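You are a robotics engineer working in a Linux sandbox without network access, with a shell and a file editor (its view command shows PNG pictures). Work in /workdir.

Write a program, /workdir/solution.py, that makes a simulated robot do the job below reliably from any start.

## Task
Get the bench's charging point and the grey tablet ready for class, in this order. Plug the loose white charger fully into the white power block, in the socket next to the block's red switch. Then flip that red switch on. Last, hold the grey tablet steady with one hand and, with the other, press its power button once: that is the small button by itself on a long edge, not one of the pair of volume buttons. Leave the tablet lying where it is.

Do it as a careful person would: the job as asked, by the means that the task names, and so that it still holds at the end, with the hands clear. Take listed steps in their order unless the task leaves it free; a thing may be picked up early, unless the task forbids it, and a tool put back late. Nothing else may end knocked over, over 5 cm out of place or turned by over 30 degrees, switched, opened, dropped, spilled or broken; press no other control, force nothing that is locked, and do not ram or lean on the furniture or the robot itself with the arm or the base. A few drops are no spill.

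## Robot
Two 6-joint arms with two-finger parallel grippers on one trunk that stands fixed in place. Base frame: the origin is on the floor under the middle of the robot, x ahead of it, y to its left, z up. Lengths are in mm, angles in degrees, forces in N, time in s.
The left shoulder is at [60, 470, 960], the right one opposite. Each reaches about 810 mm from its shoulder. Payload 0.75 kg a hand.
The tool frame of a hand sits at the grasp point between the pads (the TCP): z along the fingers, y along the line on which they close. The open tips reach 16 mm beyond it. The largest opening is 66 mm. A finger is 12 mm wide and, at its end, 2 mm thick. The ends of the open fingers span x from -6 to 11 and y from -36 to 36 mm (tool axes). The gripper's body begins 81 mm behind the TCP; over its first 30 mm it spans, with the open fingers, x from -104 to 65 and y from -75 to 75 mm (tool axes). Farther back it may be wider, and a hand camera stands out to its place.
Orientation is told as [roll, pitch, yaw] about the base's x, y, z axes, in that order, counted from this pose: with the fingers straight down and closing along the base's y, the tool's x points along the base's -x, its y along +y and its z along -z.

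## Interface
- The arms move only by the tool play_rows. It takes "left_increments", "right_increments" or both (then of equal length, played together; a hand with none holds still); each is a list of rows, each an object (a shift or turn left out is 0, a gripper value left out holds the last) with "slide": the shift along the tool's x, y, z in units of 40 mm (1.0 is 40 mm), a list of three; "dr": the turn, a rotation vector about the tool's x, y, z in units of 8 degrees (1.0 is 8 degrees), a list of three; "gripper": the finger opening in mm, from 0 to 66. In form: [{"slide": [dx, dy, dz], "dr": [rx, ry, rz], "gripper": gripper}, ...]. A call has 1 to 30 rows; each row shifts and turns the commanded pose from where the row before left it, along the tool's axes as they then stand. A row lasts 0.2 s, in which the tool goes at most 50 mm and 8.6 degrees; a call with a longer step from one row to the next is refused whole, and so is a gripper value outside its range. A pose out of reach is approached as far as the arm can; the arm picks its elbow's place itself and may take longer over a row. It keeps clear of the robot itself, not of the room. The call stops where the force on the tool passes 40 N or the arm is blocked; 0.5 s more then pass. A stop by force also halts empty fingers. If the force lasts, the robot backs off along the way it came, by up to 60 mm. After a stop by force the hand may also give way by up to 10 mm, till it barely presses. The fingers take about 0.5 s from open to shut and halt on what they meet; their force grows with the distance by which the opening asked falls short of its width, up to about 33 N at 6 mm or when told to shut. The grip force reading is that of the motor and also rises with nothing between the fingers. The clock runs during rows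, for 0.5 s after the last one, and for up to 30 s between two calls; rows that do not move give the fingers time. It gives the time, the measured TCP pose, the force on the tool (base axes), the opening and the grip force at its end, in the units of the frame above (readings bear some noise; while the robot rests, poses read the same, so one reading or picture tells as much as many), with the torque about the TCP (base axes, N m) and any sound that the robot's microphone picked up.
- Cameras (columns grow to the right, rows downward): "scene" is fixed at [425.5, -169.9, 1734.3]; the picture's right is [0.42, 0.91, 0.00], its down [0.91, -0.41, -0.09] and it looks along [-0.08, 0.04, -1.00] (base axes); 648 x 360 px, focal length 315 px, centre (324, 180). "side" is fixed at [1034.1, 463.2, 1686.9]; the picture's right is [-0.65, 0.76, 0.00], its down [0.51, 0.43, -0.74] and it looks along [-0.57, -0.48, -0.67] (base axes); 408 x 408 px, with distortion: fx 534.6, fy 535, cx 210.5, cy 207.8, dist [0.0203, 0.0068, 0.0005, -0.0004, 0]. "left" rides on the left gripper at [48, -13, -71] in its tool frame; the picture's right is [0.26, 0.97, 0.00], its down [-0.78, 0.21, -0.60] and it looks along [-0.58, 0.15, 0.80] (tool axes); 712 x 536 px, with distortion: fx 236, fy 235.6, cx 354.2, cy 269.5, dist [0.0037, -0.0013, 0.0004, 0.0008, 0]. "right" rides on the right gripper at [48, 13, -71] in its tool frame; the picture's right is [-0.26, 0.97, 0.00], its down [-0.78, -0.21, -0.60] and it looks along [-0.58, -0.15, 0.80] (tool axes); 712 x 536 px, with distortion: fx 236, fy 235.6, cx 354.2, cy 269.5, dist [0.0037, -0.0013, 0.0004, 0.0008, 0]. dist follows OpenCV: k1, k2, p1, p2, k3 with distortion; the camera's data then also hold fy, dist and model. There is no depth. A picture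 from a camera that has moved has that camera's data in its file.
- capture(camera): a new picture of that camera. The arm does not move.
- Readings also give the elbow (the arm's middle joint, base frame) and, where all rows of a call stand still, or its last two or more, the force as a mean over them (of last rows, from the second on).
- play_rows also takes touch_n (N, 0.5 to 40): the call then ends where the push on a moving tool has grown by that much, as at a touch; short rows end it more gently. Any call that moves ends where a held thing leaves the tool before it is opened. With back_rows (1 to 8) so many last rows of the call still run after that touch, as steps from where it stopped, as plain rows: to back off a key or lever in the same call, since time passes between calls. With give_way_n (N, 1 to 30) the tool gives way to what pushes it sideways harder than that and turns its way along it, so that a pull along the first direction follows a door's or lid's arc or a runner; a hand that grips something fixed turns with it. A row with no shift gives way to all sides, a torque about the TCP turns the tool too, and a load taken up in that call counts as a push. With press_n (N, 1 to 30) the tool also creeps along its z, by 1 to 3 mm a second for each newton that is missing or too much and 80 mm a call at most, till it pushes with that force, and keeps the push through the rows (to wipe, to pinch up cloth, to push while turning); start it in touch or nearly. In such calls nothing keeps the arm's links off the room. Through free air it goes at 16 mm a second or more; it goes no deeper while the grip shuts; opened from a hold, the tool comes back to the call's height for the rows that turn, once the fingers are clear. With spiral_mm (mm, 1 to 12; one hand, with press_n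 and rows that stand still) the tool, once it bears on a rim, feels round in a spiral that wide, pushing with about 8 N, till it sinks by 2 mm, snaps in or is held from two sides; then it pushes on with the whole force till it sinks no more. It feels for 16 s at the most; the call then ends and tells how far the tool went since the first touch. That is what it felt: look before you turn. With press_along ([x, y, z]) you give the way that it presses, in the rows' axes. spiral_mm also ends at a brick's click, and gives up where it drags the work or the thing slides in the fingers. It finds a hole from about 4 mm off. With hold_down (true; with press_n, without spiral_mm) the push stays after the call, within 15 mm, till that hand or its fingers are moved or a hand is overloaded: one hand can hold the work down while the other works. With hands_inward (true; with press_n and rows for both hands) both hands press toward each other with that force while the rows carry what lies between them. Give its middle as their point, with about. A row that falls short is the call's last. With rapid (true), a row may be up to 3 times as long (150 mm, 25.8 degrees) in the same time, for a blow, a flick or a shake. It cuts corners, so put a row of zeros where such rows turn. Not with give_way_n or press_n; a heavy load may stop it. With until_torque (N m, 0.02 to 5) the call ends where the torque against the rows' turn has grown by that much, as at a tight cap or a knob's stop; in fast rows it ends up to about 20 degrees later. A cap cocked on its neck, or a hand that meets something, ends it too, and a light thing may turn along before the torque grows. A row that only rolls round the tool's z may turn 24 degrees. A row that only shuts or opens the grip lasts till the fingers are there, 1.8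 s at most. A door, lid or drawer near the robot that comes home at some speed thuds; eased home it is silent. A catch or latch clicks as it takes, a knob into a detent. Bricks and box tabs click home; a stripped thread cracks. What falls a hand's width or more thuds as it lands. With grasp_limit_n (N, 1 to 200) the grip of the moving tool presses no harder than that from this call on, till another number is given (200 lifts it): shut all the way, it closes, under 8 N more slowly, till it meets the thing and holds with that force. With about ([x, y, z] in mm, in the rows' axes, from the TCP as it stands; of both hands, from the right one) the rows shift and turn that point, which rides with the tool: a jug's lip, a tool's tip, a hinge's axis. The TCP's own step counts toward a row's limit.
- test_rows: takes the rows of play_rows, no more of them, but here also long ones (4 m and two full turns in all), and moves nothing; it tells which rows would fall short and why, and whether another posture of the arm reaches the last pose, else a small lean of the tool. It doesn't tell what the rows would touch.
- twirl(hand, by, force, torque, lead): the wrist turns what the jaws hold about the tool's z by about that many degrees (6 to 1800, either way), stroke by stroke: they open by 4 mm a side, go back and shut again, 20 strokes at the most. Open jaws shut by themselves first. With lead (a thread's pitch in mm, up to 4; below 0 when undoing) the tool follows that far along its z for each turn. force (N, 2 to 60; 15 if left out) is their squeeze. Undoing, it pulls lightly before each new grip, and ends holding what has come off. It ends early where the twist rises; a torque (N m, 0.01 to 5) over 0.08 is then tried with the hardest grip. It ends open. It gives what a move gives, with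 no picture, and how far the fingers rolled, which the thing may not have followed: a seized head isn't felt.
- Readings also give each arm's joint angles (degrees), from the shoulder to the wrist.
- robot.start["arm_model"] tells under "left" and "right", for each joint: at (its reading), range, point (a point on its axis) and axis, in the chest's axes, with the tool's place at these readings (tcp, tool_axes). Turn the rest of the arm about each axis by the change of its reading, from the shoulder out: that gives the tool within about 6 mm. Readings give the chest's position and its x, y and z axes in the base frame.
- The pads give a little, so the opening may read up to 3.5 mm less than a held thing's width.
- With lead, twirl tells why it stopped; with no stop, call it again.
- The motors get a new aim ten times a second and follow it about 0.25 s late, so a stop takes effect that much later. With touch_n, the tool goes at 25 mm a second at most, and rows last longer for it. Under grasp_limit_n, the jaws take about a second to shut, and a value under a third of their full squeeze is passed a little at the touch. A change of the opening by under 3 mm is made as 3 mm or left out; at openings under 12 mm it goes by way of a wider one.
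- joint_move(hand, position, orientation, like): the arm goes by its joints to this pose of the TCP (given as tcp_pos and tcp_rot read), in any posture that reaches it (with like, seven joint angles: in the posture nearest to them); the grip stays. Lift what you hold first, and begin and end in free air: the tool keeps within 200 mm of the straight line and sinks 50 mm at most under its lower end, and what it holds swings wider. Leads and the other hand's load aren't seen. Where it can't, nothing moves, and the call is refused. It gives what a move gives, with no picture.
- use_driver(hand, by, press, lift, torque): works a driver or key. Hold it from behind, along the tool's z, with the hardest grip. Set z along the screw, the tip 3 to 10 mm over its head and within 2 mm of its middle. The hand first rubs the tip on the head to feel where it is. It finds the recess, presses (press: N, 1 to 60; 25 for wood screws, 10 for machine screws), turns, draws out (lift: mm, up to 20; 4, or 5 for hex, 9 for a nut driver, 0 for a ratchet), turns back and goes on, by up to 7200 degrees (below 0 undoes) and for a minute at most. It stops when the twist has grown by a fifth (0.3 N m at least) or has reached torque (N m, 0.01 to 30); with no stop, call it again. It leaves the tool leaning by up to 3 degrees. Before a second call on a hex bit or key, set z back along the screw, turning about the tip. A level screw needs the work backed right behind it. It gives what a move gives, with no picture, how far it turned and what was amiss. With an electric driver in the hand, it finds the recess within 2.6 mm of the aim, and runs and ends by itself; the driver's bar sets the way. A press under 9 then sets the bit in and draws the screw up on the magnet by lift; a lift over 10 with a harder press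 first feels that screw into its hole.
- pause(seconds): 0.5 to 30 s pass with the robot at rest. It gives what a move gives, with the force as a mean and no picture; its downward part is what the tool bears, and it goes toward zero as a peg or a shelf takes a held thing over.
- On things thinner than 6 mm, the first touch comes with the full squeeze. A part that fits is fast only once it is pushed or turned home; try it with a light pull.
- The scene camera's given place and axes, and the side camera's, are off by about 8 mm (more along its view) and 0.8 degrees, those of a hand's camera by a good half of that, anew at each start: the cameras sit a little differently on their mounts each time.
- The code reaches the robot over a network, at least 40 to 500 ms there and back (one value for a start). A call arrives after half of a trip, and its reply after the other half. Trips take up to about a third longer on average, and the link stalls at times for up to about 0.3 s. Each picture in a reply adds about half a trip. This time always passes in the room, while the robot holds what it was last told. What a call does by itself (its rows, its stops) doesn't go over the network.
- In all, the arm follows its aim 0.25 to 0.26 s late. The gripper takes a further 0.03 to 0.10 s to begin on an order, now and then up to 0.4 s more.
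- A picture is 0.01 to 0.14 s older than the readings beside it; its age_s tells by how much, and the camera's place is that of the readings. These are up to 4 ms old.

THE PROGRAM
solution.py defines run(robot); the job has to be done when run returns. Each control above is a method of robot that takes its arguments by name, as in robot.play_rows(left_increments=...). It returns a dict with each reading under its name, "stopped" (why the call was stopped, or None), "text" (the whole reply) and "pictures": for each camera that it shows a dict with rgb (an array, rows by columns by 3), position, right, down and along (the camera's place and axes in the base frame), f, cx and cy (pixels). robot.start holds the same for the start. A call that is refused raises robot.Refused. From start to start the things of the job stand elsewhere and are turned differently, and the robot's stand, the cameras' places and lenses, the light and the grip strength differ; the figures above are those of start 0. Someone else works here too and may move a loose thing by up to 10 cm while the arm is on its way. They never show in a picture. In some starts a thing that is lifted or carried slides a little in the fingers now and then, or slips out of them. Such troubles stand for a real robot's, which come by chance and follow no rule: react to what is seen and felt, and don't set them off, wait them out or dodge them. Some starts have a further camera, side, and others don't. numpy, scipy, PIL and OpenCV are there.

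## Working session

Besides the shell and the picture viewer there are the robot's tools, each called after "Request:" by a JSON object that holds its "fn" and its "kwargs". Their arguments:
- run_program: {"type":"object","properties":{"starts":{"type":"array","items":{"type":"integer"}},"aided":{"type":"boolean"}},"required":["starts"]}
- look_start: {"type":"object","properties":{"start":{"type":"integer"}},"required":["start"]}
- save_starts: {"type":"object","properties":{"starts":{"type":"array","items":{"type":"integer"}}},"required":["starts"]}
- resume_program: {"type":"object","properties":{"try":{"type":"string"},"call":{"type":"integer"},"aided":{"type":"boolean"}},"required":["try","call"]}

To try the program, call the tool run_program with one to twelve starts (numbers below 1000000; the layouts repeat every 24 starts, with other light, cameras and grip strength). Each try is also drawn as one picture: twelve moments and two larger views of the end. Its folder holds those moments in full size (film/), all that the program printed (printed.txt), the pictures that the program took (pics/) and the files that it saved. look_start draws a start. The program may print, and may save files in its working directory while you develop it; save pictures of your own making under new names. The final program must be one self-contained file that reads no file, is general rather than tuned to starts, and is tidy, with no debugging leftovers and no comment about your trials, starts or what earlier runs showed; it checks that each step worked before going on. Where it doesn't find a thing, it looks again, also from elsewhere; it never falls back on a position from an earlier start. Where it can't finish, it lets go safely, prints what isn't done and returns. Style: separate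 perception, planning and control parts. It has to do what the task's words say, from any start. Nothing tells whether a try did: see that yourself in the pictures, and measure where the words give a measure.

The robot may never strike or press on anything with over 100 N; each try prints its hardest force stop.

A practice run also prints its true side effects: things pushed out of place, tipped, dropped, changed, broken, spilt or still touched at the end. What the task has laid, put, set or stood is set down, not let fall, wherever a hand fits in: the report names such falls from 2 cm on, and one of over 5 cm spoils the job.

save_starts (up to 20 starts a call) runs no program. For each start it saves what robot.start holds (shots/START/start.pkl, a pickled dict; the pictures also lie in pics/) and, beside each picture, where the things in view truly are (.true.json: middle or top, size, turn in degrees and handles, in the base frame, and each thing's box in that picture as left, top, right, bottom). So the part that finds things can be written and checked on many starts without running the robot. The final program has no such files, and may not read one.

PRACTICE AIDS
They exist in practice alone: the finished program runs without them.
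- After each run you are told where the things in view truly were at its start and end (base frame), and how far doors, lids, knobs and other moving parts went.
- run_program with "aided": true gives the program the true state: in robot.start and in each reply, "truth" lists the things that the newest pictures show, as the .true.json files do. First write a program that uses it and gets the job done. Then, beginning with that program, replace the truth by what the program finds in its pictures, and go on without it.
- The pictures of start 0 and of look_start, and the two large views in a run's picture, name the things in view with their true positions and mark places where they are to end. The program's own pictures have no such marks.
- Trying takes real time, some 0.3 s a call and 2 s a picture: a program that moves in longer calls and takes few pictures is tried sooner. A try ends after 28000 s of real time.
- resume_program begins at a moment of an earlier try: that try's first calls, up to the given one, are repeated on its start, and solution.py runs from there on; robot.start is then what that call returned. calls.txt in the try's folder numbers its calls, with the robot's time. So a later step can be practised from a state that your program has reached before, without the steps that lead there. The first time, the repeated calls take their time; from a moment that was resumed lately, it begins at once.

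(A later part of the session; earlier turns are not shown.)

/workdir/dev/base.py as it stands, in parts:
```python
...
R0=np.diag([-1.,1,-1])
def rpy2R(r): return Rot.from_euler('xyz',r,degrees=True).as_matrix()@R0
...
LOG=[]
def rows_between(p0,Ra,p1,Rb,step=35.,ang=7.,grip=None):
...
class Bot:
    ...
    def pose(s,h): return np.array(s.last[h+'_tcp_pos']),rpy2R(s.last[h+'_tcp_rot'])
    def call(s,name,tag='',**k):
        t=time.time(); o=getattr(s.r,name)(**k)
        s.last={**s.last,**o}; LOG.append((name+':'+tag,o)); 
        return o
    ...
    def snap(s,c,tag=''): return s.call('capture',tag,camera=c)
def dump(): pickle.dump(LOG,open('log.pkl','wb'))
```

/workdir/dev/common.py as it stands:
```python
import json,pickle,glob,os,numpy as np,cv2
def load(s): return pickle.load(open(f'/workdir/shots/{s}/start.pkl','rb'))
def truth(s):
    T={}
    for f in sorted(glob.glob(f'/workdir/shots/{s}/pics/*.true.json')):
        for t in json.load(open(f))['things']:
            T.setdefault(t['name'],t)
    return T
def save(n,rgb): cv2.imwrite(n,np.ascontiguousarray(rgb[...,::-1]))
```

View /workdir/dev/a.png

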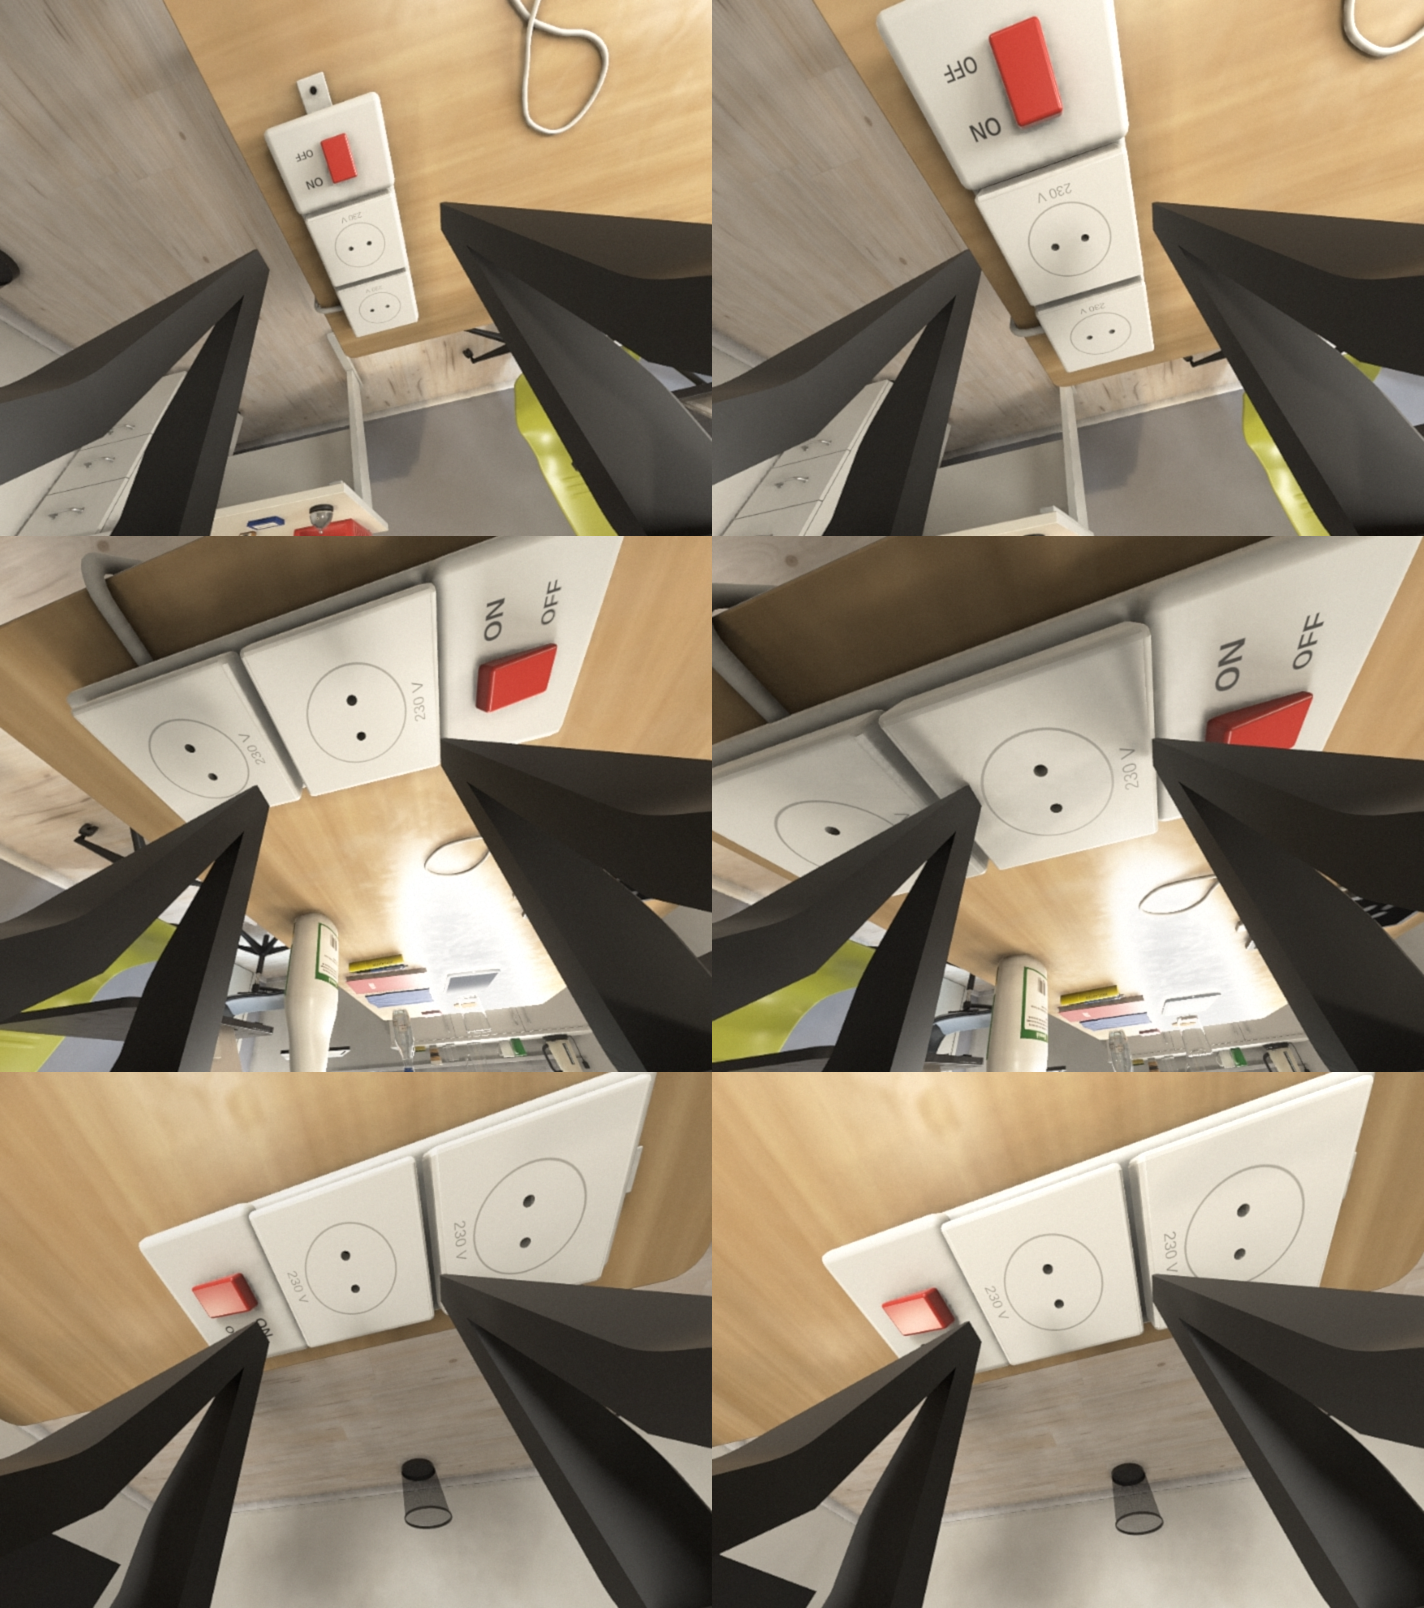

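View /workdir/dev/b.png

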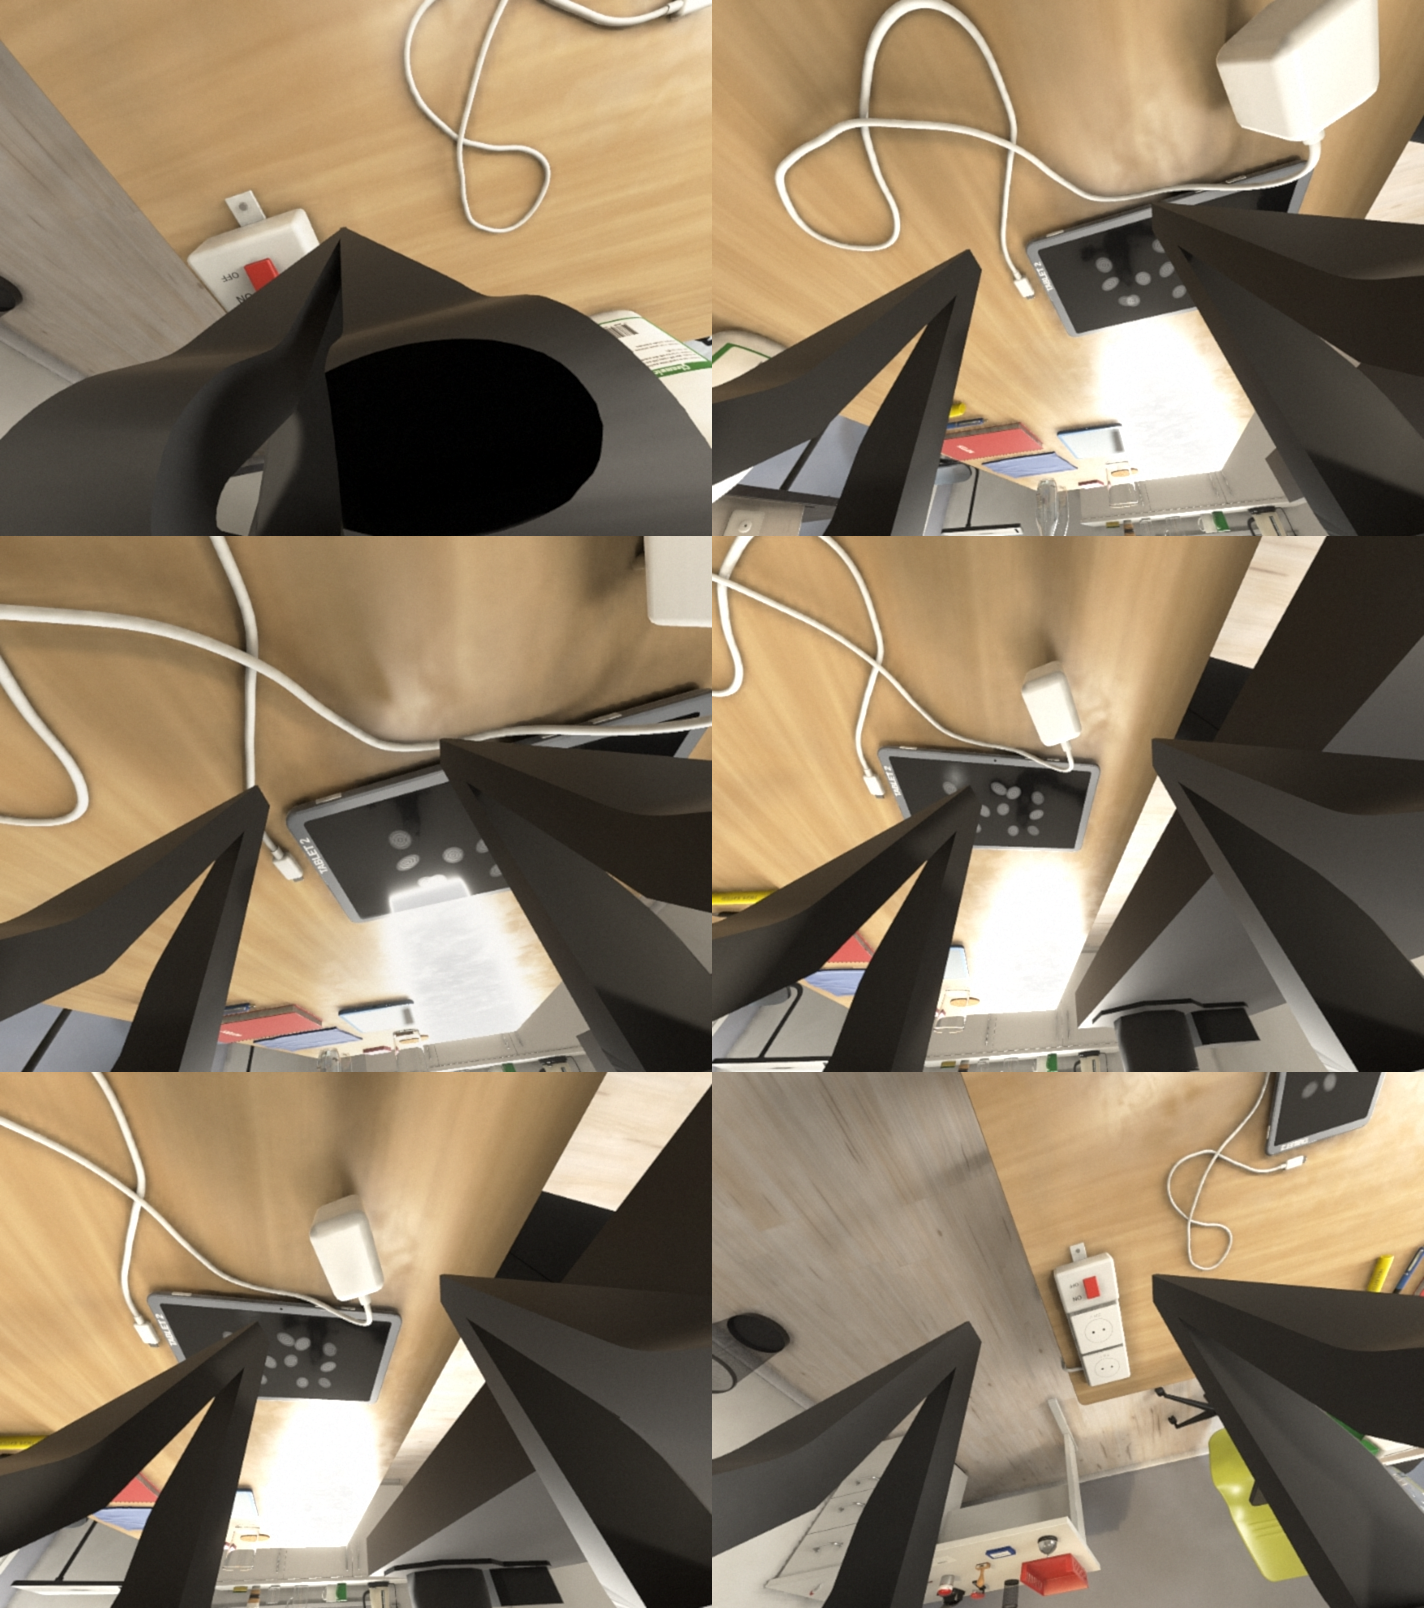

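```bash
cd /workdir/dev; python3 -c "
from common import *
for s in range(26):
    d=load(s); m=d['arm_model']['right']; T=truth(s); P=np.array(m['point'])
    sh=P[1]+d['chest position']; so=np.array(T['desk socket']['centre'])
    print(s,d['chest position'],P[1],d['arm_model']['left']['point'][1],np.linalg.norm(P[3]-P[1]).round(1),np.linalg.norm(P[5]-P[3]).round(1),np.linalg.norm(m['tcp']-P[5]).round(1),'sock dist',np.linalg.norm((so-sh)[:2]).round(), np.round(np.array(m['tcp'])+d['chest position']-d['right_tcp_pos'],1))
"
cat > kin.py <<'E'
import numpy as np
from scipy.spatial.transform import Rotation as Rot
class Kin:
    def __init__(s,start,h):
        m=start['arm_model'][h]; k=[0,1,3,4,5,6]; s.k=k
        s.at=np.array(m['at'])[k]; s.rng=np.array(m['range'])[k]
        c=np.array([0,0,960.]); s.P=np.array(m['point'])[k]+c; s.A=np.array(m['axis'])[k]; s.A/=np.linalg.norm(s.A,axis=1)[:,None]
        s.p=np.array(m['tcp'])+c; s.R=Rot.from_matrix(np.array(m['tool_axes']).T).as_matrix()
    def fk(s,q,jac=False):
        R=np.eye(3);t=np.zeros(3);ax=[];pt=[]
        for i in range(6):
            ax.append(R@s.A[i]);pt.append(R@s.P[i]+t)
            r=Rot.from_rotvec(s.A[i]*np.radians(q[i]-s.at[i])).as_matrix()
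            t=t+R@(s.P[i]-r@s.P[i]);R=R@r
        p=R@s.p+t;Rt=R@s.R
        if not jac: return p,Rt
        J=np.array([np.r_[np.cross(a,p-b),a] for a,b in zip(ax,pt)]).T
        return p,Rt,J
    def ik(s,p,R,q):
        q=np.array(q,float)
        for _ in range(60):
            a,B,J=s.fk(q,True); e=np.r_[p-a,200*Rot.from_matrix(R@B.T).as_rotvec()]; J=J.copy();J[3:]*=200
            d=np.linalg.solve(J.T@J+4*np.eye(6),J.T@e); d*=min(1,.3/np.abs(d).max()); q+=np.degrees(d)
            if np.abs(d).max()<1e-6:break
        return q,np.linalg.norm(e)
E
python3 -c "
from base import *; from kin import *
np.set_printoptions(precision=2,suppress=True,linewidth=200)
L=pickle.load(open('../runs/004_start0/log.pkl','rb')); st=L[0][1]; K=Kin(st,'right')
tg=[None,([560,-285,900],[0,0,0]),None,None,([600,-285,820],[0,0,0]),([627,-285,820],[0,0,90]),([627,-285,790],[0,0,90]),([627,-285,820],[0,0,0]),([627,-285,820],[0,0,-90]),([627,-285,790],[0,0,-90]),([500,-200,860],[0,0,0]),([400,-40,800],[0,0,90]),([400,-20,750],[0,0,90]),([400,-40,860],[0,0,90]),([291,-62,860],[0,0,115]),([291,-62,810],[0,0,115])]
pc=np.array(st['right_tcp_pos']);Rc=rpy2R(st['right_tcp_rot']);prev=st
for (n,o),t in zip([x for x in L if x[0].startswith('play')],tg):
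    if t:
        for r in rows_between(np.array(prev['right_tcp_pos']),rpy2R(prev['right_tcp_rot']),np.array(t[0],float),rpy2R(t[1])):
            pc=pc+Rc@r['slide']*40; Rc=Rc@Rot.from_rotvec(np.radians(np.array(r['dr'])*8)).as_matrix()
    prev=o; q=np.array(o['right_joint angles'])[K.k]; p,R,J=K.fk(q,True); qc,e=K.ik(pc,Rc,q); qm,_=K.ik(np.array(o['right_tcp_pos']),rpy2R(o['right_tcp_rot']),q)
    J[:3]/=1000; tau=J.T@np.r_[o['right_ft_force'],o['right_wrist_torque']]
    print(pc,'fkerr',p-o['right_tcp_pos'],'dq',qc-qm,round(e,1),'tau',tau)
"
```

```text
0 [-0.1, -0.2, 960.1] [  60. -470.    0.] [60.0, 470.0, 0.0] 305.8 300.0 199.8 sock dist 597.0 [-0.2 -0.4 -0.1]
1 [-0.0, 0.0, 959.9] [  60. -470.    0.] [60.0, 470.0, 0.0] 305.9 300.1 199.8 sock dist 596.0 [ 0.  -0.1  0. ]
2 [0.1, 0.0, 959.8] [  60. -470.    0.] [60.0, 470.0, 0.0] 305.8 300.0 199.7 sock dist 596.0 [ 0.2  0.1 -0.2]
3 [0.1, -0.0, 959.9] [  60. -470.    0.] [60.0, 470.0, 0.0] 305.8 300.1 199.7 sock dist 568.0 [ 0.3  0.3 -0.1]
4 [-0.1, -0.1, 960.0] [  60. -470.    0.] [60.0, 470.0, 0.0] 305.9 300.1 199.8 sock dist 549.0 [-0.2 -0.1  0. ]
5 [-0.0, 0.1, 960.2] [  60. -470.    0.] [60.0, 470.0, 0.0] 305.9 300.0 199.7 sock dist 614.0 [-0.1  0.4  0.3]
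6 [-0.1, -0.2, 960.0] [  60. -470.    0.] [60.0, 470.0, 0.0] 305.8 300.0 199.8 sock dist 568.0 [-0.1 -0.1 -0.1]
7 [-0.0, -0.1, 959.9] [  60. -470.    0.] [60.0, 470.0, 0.0] 305.9 299.9 199.7 sock dist 614.0 [-0.1 -0.2 -0.1]
8 [-0.1, -0.2, 959.8] [  60. -470.    0.] [60.0, 470.0, 0.0] 305.9 299.9 199.8 sock dist 614.0 [-0.2 -0.3 -0.3]
9 [0.1, 0.1, 960.1] [  60. -470.    0.] [60.0, 470.0, 0.0] 305.8 300.0 199.7 sock dist 568.0 [0.1 0.3 0.1]
10 [0.0, 0.1, 960.2] [  60. -470.    0.] [60.0, 470.0, 0.0] 305.9 300.0 199.7 sock dist 635.0 [0.  0.2 0.3]
11 [0.1, -0.1, 960.0] [  60. -470.    0.] [60.0, 470.0, 0.0] 305.8 300.1 199.8 sock dist 635.0 [ 0.2 -0.1 -0.1]
12 [0.0, 0.1, 960.2] [  60. -470.    0.] [60.0, 470.0, 0.0] 305.9 300.0 199.7 sock dist 635.0 [-0.1  0.   0.2]
13 [-0.1, -0.2, 959.8] [  60. -470.    0.] [60.0, 470.0, 0.0] 305.8 300.0 199.8 sock dist 568.0 [-0.1 -0.2 -0.2]
14 [0.0, 0.0, 960.0] [  60. -470.    0.] [60.0, 470.0, 0.0] 305.8 300.0 199.7 sock dist 614.0 [0.1 0.1 0. ]
15 [-0.0, -0.0, 960.0] [  60. -470.    0.] [60.0, 470.0, 0.0] 305.9 300.0 199.7 sock dist 596.0 [-0.1 -0.1  0. ]
16 [-0.1, 0.1, 960.0] [  60. -470.    0.] [60.0, 470.0, 0.0] 305.9 300.0 199.8 sock dist 596.0 [-0.3  0.3 -0.1]
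17 [-0.2, 0.0, 960.1] [  60. -470.    0.] [60.0, 470.0, 0.0] 305.8 300.0 199.8 sock dist 614.0 [-0.4  0.1  0.1]
18 [0.0, 0.0, 960.0] [  60. -470.    0.] [60.0, 470.0, 0.0] 305.9 300.0 199.7 sock dist 568.0 [0. 0. 0.]
19 [0.0, 0.1, 960.0] [  60. -470.    0.] [60.0, 470.0, 0.0] 305.9 300.1 199.7 sock dist 614.0 [ 0.   0.  -0.1]
20 [-0.0, -0.2, 960.1] [  60. -470.    0.] [60.0, 470.0, 0.0] 305.8 300.0 199.7 sock dist 596.0 [ 0.  -0.1  0.1]
21 [-0.0, 0.2, 960.2] [  60. -470.    0.] [60.0, 470.0, 0.0] 305.8 300.0 199.7 sock dist 614.0 [0.1 0.1 0.2]
22 [-0.0, -0.1, 960.0] [  60. -470.    0.] [60.0, 470.0, 0.0] 305.8 300.0 199.7 sock dist 614.0 [0.1 0.  0.2]
23 [-0.1, -0.1, 960.1] [  60. -470.    0.] [60.0, 470.0, 0.0] 305.9 299.9 199.7 sock dist 635.0 [-0.1 -0.2  0.1]
24 [-0.1, -0.1, 960.1] [  60. -470.    0.] [60.0, 470.0, 0.0] 305.9 300.0 199.7 sock dist 597.0 [ 0.1 -0.1  0.2]
25 [0.0, 0.2, 960.0] [  60. -470.    0.] [60.0, 470.0, 0.0] 305.9 300.0 199.8 sock dist 596.0 [0.1 0.3 0.3]
[ 438.2 -321.9 1050.7] fkerr [-0.3  -0.05 -0.7 ] dq [ 0.01 -0.02 -0.01  0.    0.03  0.01] 0.0 tau [ 0.01 -0.35 -1.25  0.05 -0.52  0.03]
[ 559.9 -285.   900.2] fkerr [ 0.06 -0.35 -0.14] dq [-0.3   1.   -1.41  0.05 -0.03 -0.21] 0.0 tau [0.15 2.85 6.61 0.13 4.74 0.01]
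[ 559.9 -285.   900.2] fkerr [-0.3  -0.21 -0.36] dq [-0.29  0.82 -1.2   0.08  0.03 -0.2 ] 0.0 tau [0.01 1.84 5.74 0.11 4.43 0.08]
[ 559.9 -285.   900.2] fkerr [-0.19 -0.05  0.15] dq [-0.28  0.75 -1.08  0.08 -0.02 -0.19] 0.0 tau [ 0.26  1.8   5.44  0.17  4.18 -0.01]
[ 605.03 -285.49  818.83] fkerr [-0.06 -0.6   0.11] dq [-0.08  1.58 -2.4  -0.    0.51 -0.28] 0.0 tau [0.64 2.99 6.83 0.09 5.59 0.03]
[ 632.43 -283.89  816.68] fkerr [ 0.35 -0.43 -0.12] dq [-0.29 -2.32  5.11  0.07 -2.91 -0.48] 0.0 tau [0.34 0.99 1.96 0.1  2.6  0.03]
[ 626.9  -287.96  787.66] fkerr [-0.14 -0.26 -0.35] dq [-0.34 -1.72  0.51  0.17 -0.53 -0.37] 0.0 tau [ 0.1   0.7  -1.27  0.02 -1.99  0.02]
[ 631.37 -286.75  835.32] fkerr [ 0.11 -0.5   0.4 ] dq [-0.04 -3.27  2.12 -0.37 -1.35  0.37] 0.0 tau [0.05 4.58 2.93 0.01 0.8  0.01]
[ 631.64 -285.21  843.05] fkerr [-0.2  -0.18 -0.27] dq [ 0.12 -2.37  0.86 -0.14 -0.55  0.13] 0.0 tau [-0.19  3.2   1.98 -0.02  0.39 -0.06]
[ 631.69 -282.72  810.26] fkerr [ 0.07  0.11 -0.02] dq [ 0.17  0.36 -0.75  0.14  0.13 -0.15] 0.0 tau [ 0.02 -3.55 -4.09 -0.04 -2.91  0.06]
[ 500.16 -198.21  860.01] fkerr [-0.03 -0.25 -0.49] dq [-0.06 -2.12  1.28  0.   -0.69 -0.46] 0.0 tau [-0.22 -0.42 -5.84  0.   -4.79  0.04]
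[399.92 -40.65 812.76] fkerr [-0.12 -0.18 -0.24] dq [ 0.24  0.06  0.3   0.61 -0.43 -0.49] 0.0 tau [0.12 3.03 6.89 0.21 4.49 0.06]
[395.85 -17.12 748.15] fkerr [ 0.25 -0.06  0.36] dq [ 0.55  0.24  0.52  0.74 -0.99  0.34] 0.0 tau [-0.09  2.8   6.4  -0.17  4.9  -0.02]
[394.38 -36.64 854.97] fkerr [ 0.19 -0.48 -0.27] dq [-0.25 -2.53  1.51  0.81 -0.64 -0.27] 0.0 tau [ 0.51 -1.58 -6.7   0.16 -5.65  0.05]
[290.45 -62.07 875.06] fkerr [0.19 0.34 0.2 ] dq [ 0.23 -2.06  1.15  0.67 -0.77 -0.38] 0.0 tau [-0.37 -0.28 -5.16 -0.02 -3.44  0.07]
[287.53 -58.94 821.41] fkerr [-0.09  0.16  0.46] dq [ 0.39  0.48  0.42  0.86 -0.34 -0.52] 0.0 tau [-0.18 -2.59 -2.45 -0.16 -0.53 -0.03]
```

```bash
cd /workdir/runs/004_start0/pics; python3 -c "
import cv2,numpy as np
z=lambda i,x,y,w,h,k:cv2.resize(cv2.imread(f'{i:03d}_right.png')[y:y+h,x:x+w],None,fx=k,fy=k,interpolation=cv2.INTER_CUBIC)
cv2.imwrite('/workdir/dev/a.png',np.hstack([z(6,240,55,200,300,4),z(12,220,0,400,300,2).repeat(1,0)[:600].tolist() and np.vstack([z(12,220,0,400,300,2),z(18,120,50,400,300,2)])]))
cv2.imwrite('/workdir/dev/b.png',np.vstack([z(28,260,130,452,200,3),z(34,130,110,339,200,4)]))
"
```

```text
(no output)
```

View /workdir/dev/a.png

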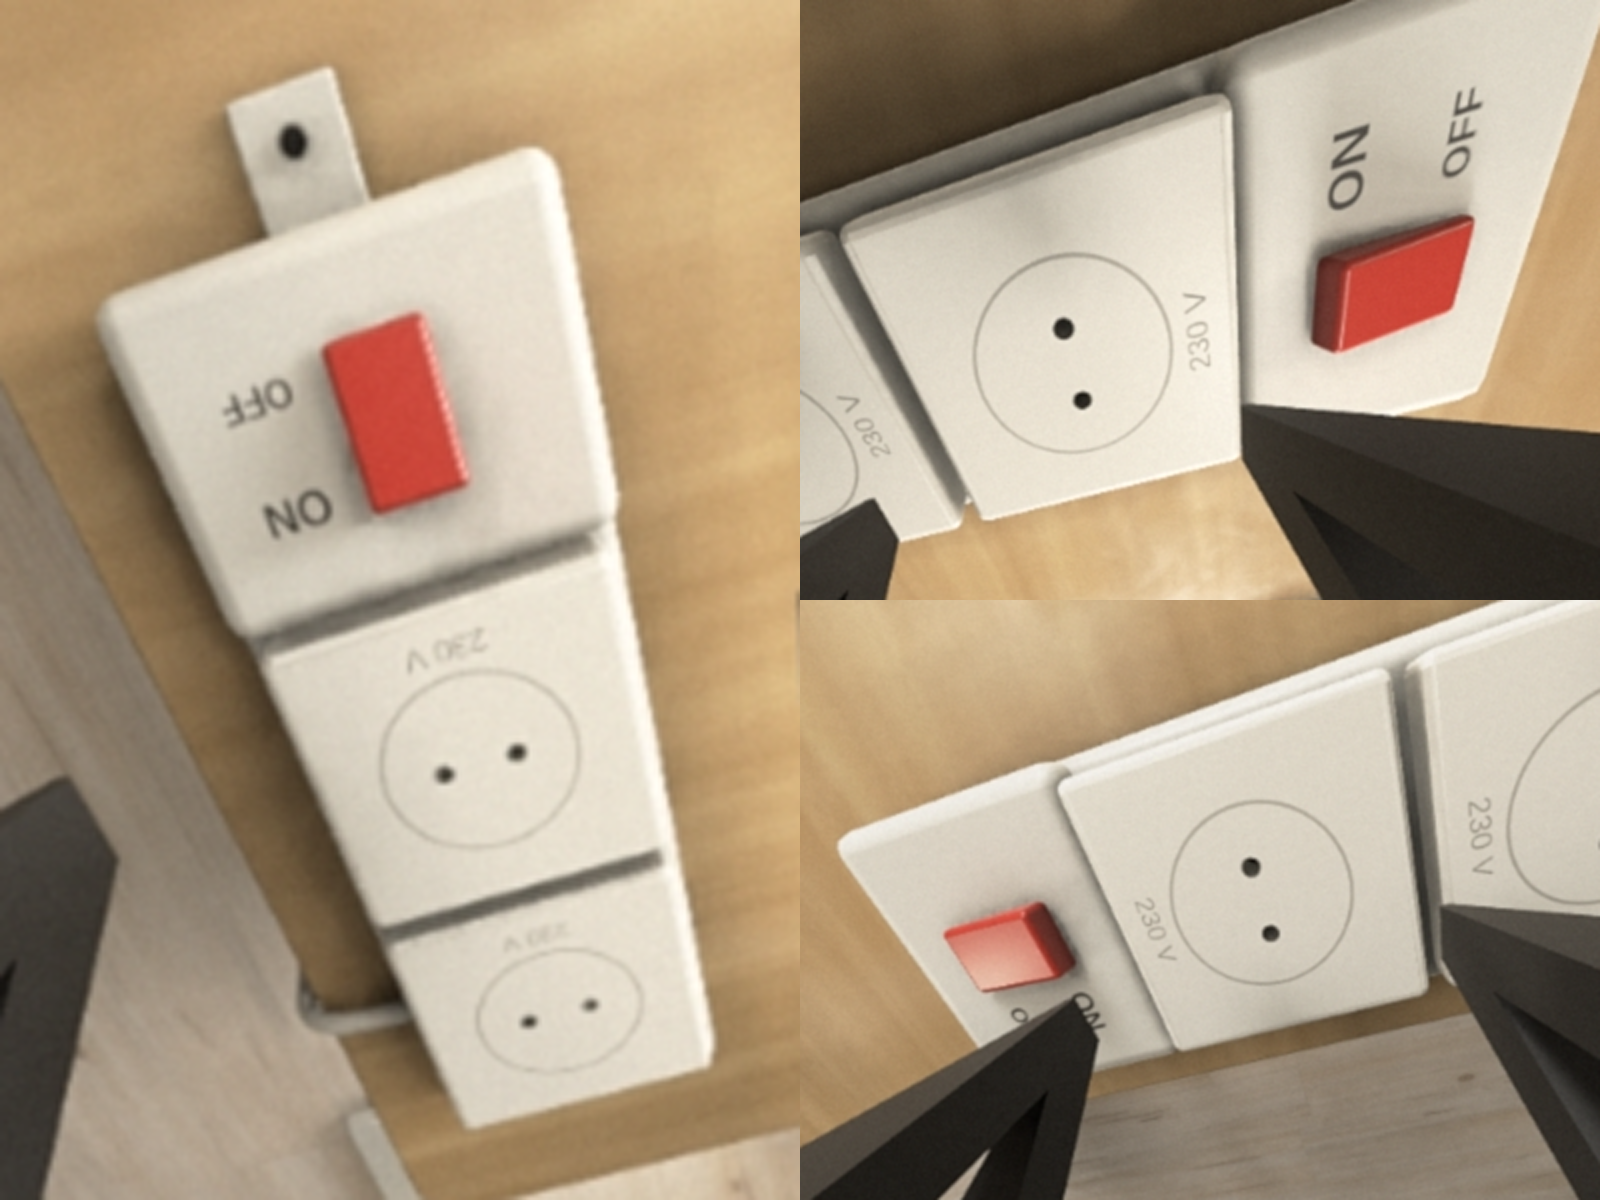

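View /workdir/dev/b.png

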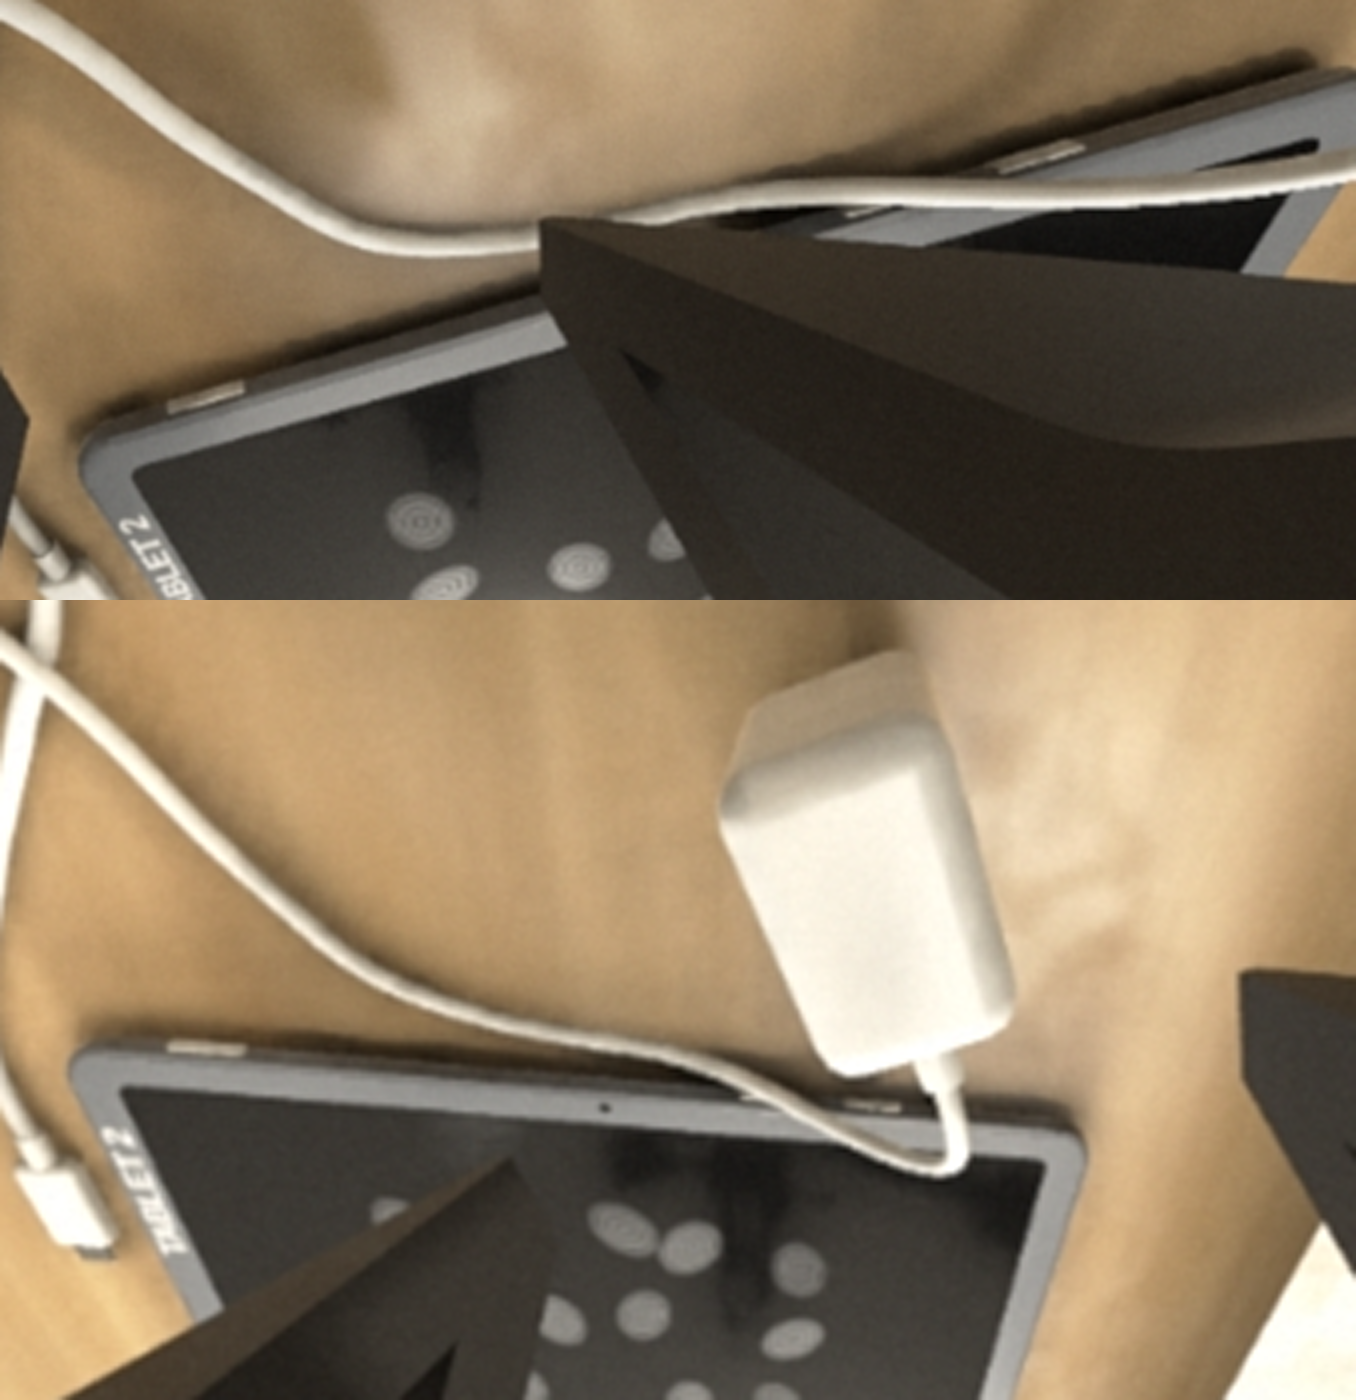

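```bash
cd /workdir; cat > dev/base2.py <<'E'
np.set_printoptions(precision=2,suppress=True,linewidth=200)
def tool_R(yaw,lean):
    return Rot.from_euler('z',yaw,degrees=True).as_matrix()@Rot.from_euler('y',-lean,degrees=True).as_matrix()@R0
class Bot2(Bot):
    def __init__(s,robot):
        Bot.__init__(s,robot); s.K={h:Kin(robot.start,h) for h in('left','right')}
        s.cmd={h:s.pose(h) for h in s.K}
    def q(s,h):
        K=s.K[h]; return K.ik(*s.pose(h),np.array(s.last[h+'_joint angles'])[K.k])[0]
    def qc(s,h): return s.K[h].ik(*s.cmd[h],s.q(h))[0]
    def rep(s,h,tag):
        o=s.last;K=s.K[h];q=s.q(h);J=K.fk(q,True)[2];J[:3]/=1000
        LOG.append(('cmd',dict(h=h,cmd=s.cmd[h],q=q,qc=s.qc(h))))
        print(tag,'t',o['clock'],'p',s.pose(h)[0],'err',s.pose(h)[0]-s.cmd[h][0],'q',q,'dq',s.qc(h)-q,'F',o[h+'_ft_force'],'w',o[h+'_width'],o['stopped'] or '')
    def go(s,h,p,R,grip=None,step=35.,ang=7.,tag='go',hold=0,**k):
        rows=rows_between(*s.cmd[h],np.array(p,float),R,step,ang,grip)+[{}]*hold
        for i in range(0,len(rows),30): o=s.call('play_rows',**{h+'_increments':rows[i:i+30]},**k)
        s.cmd[h]=(np.array(p,float),R); s.rep(h,tag); return o
    def goq(s,h,q,**k): return s.go(h,*s.K[h].fk(q),**k)
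E
cat > dev/e2.py <<'E'
def run(robot):
    b=Bot2(robot)
    try:
        b.go('left',[330,330,1000],tool_R(0,0))
        b.go('right',[500,-250,900],tool_R(45,15))
        b.go('right',[600,-250,850],tool_R(90,35)); b.snap('right')
        q0=b.qc('right')
        for j in range(6):
            for d in [.5,1,1.5,2,3,2.5,2,1.5,1,.5,0,-.5,-1,-2,-1,0]:
                q=q0.copy();q[j]+=d;b.goq('right',q,tag=f'j{j} {d}')
                if d in(3,-2): b.snap('right')
        for i in range(3): b.call('pause',seconds=2); b.rep('right','pause')
        b.go('right',[627,-285,830],tool_R(90,35)); b.snap('right')
        b.go('right',[627,-285,800],tool_R(90,35)); b.snap('right')
        b.go('right',[627,-285,800],tool_R(90,45)); b.snap('right')
        b.go('right',[500,-250,900],tool_R(90,35))
        c=np.array([291,-62,750.])
        R=tool_R(115,35)
        b.go('right',c-R[:,2]*110,R); b.snap('right')
        b.go('right',c-R[:,2]*70,R); b.snap('right')
        b.go('right',c-R[:,2]*40,R); b.snap('right')
        b.go('right',c-R[:,2]*110,R)
        b.go('right',[400,-100,900],tool_R(0,0))
        b.go('left',[400,60,920],tool_R(-90,50));b.snap('left');b.snap('right')
        b.go('left',[400,-20,890],tool_R(-90,55));b.snap('left')
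        b.go('right',[400,-100,900],tool_R(0,0),grip=0,hold=3);b.snap('left');b.snap('right')
        b.go('left',[400,60,920],tool_R(-90,50))
        b.go('right',[400,-100,900],tool_R(-90,0),grip=0,hold=3);b.snap('left')
        b.go('right',[400,-100,900],tool_R(-90,0),grip=30,hold=3);b.snap('left');b.snap('right')
    finally: dump()
E
cat dev/base.py dev/kin.py dev/base2.py dev/e2.py > solution.py
```

```text
(no output)
```

Request:
{"fn": "run_program", "kwargs": {"starts": [0]}}

```text
start 0: the program ran to its end; ended at 159 s after 144 calls; force stops 0; side effects: none; picture: runs/005_start0/film.png
truly, at the start (base frame, mm): charger middle [291.0, -62.0, 736.0], turned -65.0 degrees; desk socket middle [627.0, -285.0, 746.0], turned -90.0 degrees; power block switch middle [547.0, -280.0, 748.0], turned to -12.0 degrees (shut -12.0, open 12.0); tablet middle [340.0, 70.0, 710.0], turned 90.0 degrees; grey tablet power button middle [418.0, 2.0, 712.0], slid to -0.0 (shut 0.0, open 0.0); charging plug middle [465.0, 51.0, 708.0], turned 0.0 degrees; charging lead middle [452.0, -59.0, 711.0]
truly, at the end (base frame, mm): charger middle [291.0, -62.0, 736.0], turned -65.0 degrees; desk socket middle [627.0, -285.0, 746.0], turned -90.0 degrees; power block switch middle [547.0, -280.0, 748.0], turned to -12.0 degrees (shut -12.0, open 12.0); tablet middle [340.0, 70.0, 710.0], turned 90.0 degrees; grey tablet power button middle [418.0, 2.0, 712.0], slid to -0.0 (shut 0.0, open 0.0); charging lead middle [452.0, -59.0, 711.0]; charging plug middle [465.0, 51.0, 708.0], turned 0.0 degrees; spray bottle trigger middle [780.0, 13.0, 930.0], turned to -0.0 degrees (shut 0.0, open 20.0); spray bottle middle [780.0, 50.0, 840.0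], turned 90.0 degrees; highlighter middle [721.0, 265.0, 713.0], turned 95.0 degrees
truly, parts that move: power block switch turns from -12 (shut) to 12 (open) degrees: -12 at the start, -12 to -12 on the way, -12 at the end; grey tablet power button slides from 0 (shut) to 0 (open) mm: -0 at the start, -0 to -0 on the way, -0 at the end; spray bottle trigger turns from 0 (shut) to 20 (open) degrees: -0 at the start, -0 to -0 on the way, -0 at the end; grey tablet volume up button slides from 0 (shut) to 0 (open) mm: -0 at the start, -0 to -0 on the way, -0 at the end
 -1.84 -0.6   0.99  0.19] F [-26.9, -2.8, 2.1] w 66.0 
go t 125.1 p [ 624.7 -283.7  801.4] err [-2.3  1.3  1.4] q [  7.2   58.56  51.11  37.45  70.04 -95.98] dq [-0.1   0.61 -1.03 -0.3   0.27  0.26] F [-19.9, -2.3, 4.4] w 66.0 
go t 127.0 p [ 627.9 -283.1  803.6] err [0.9 1.9 3.6] q [   4.64   60.34   51.47   47.9    71.26 -103.27] dq [-0.22  0.42 -0.06  0.08  0.23  0.07] F [-13.2, 0.7, 4.6] w 66.0 
go t 129.4 p [ 500.8 -250.4  889.9] err [  0.8  -0.4 -10.1] q [ 13.27  27.84  90.91  40.52  60.22 -96.67] dq [ 0.23 -1.51  0.3  -0.56 -0.06  0.33] F [17.8, 3.3, -3.9] w 66.0 
go t 131.6 p [ 322.2 -119.3  839.5] err [ 4.54 -0.12 -0.61] q [  38.73   24.04  109.24   47.63   47.95 -109.59] dq [ 0.19 -0.22  0.44  0.44  0.43 -0.09] F [5.2, 3.7, 2.1] w 66.0 
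go t 133.2 p [ 308.7 -100.2  809.1] err [ 0.73 -1.81  1.76] q [  42.11   28.51  109.04   51.44   43.57 -111.72] dq [ 0.02  0.56 -0.33  0.68  0.35 -0.52] F [-8.4, -9.3, 4.7] w 66.0 
go t 134.7 p [300.8 -85.4 785. ] err [ 0.1  -2.61  2.23] q [  44.42   32.51  107.91   54.69   40.68 -113.85] dq [ 0.04  0.73 -0.59  0.67  0.36 -0.39] F [-7.3, -10.3, 5.3] w 66.0 
go t 136.4 p [ 316.4 -116.5  826.9] err [ -1.26   2.68 -13.21] q [  39.59   25.68  109.42   48.3    46.99 -110.01] dq [-0.66 -1.86  0.26 -0.24  1.39  0.33] F [9.0, 8.8, -6.7] w 66.0 
go t 140.8 p [ 398.6 -102.   900.5] err [-1.4 -2.   0.5] q [47.55 32.37 73.34 -0.41 74.2  47.42] dq [-0.13  0.61 -0.97  0.45  0.48 -0.06] F [-13.4, -16.3, -2.2] w 66.0 
go t 144.6 p [399.3  62.1 922.5] err [-0.7  2.1  2.5] q [ 36.91  22.96  99.86  64.84  42.63 -97.59] dq [ 0.19  0.57 -0.51 -0.22 -0.12 -0.07] F [-12.3, 9.4, 1.6] w 66.0 
go t 147.0 p [396.8 -18.3 892.8] err [-3.2  1.7  2.8] q [  43.84   34.52   89.07   74.29   38.22 -101.33] dq [ 0.    0.69 -0.65  0.18 -0.42 -0.22] F [-10.9, 11.4, 2.5] w 66.0 
go t 149.7 p [ 400.  -100.2  901. ] err [ 0.  -0.2  1. ] q [47.6  32.56 72.91 -0.5  74.09 47.59] dq [-0.19  0.43 -0.54  0.54  0.59 -0.23] F [3.7, 5.3, 4.4] w 0.0 
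go t 152.1 p [397.3  55.7 908.4] err [ -2.7  -4.3 -11.6] q [ 37.72  24.99  99.34  65.64  41.86 -98.19] dq [-0.62 -1.46  0.01 -1.03  0.66  0.53] F [11.5, -11.0, -5.7] w 66.0 
go t 156.1 p [ 400.  -100.6  900.1] err [ 0.  -0.6  0.1] q [ 47.48  32.65  72.94  -0.27  74.11 137.01] dq [-0.07  0.29 -0.49  0.3   0.47  0.35] F [-11.5, -11.8, -0.9] w 0.0 
go t 158.4 p [ 400.5 -101.4  900.8] err [ 0.5 -1.4  0.8] q [ 47.49  32.67  72.76  -0.56  74.42 137.59] dq [-0.08  0.27 -0.31  0.59  0.16 -0.23] F [-10.9, -13.0, -1.2] w 30.0
```

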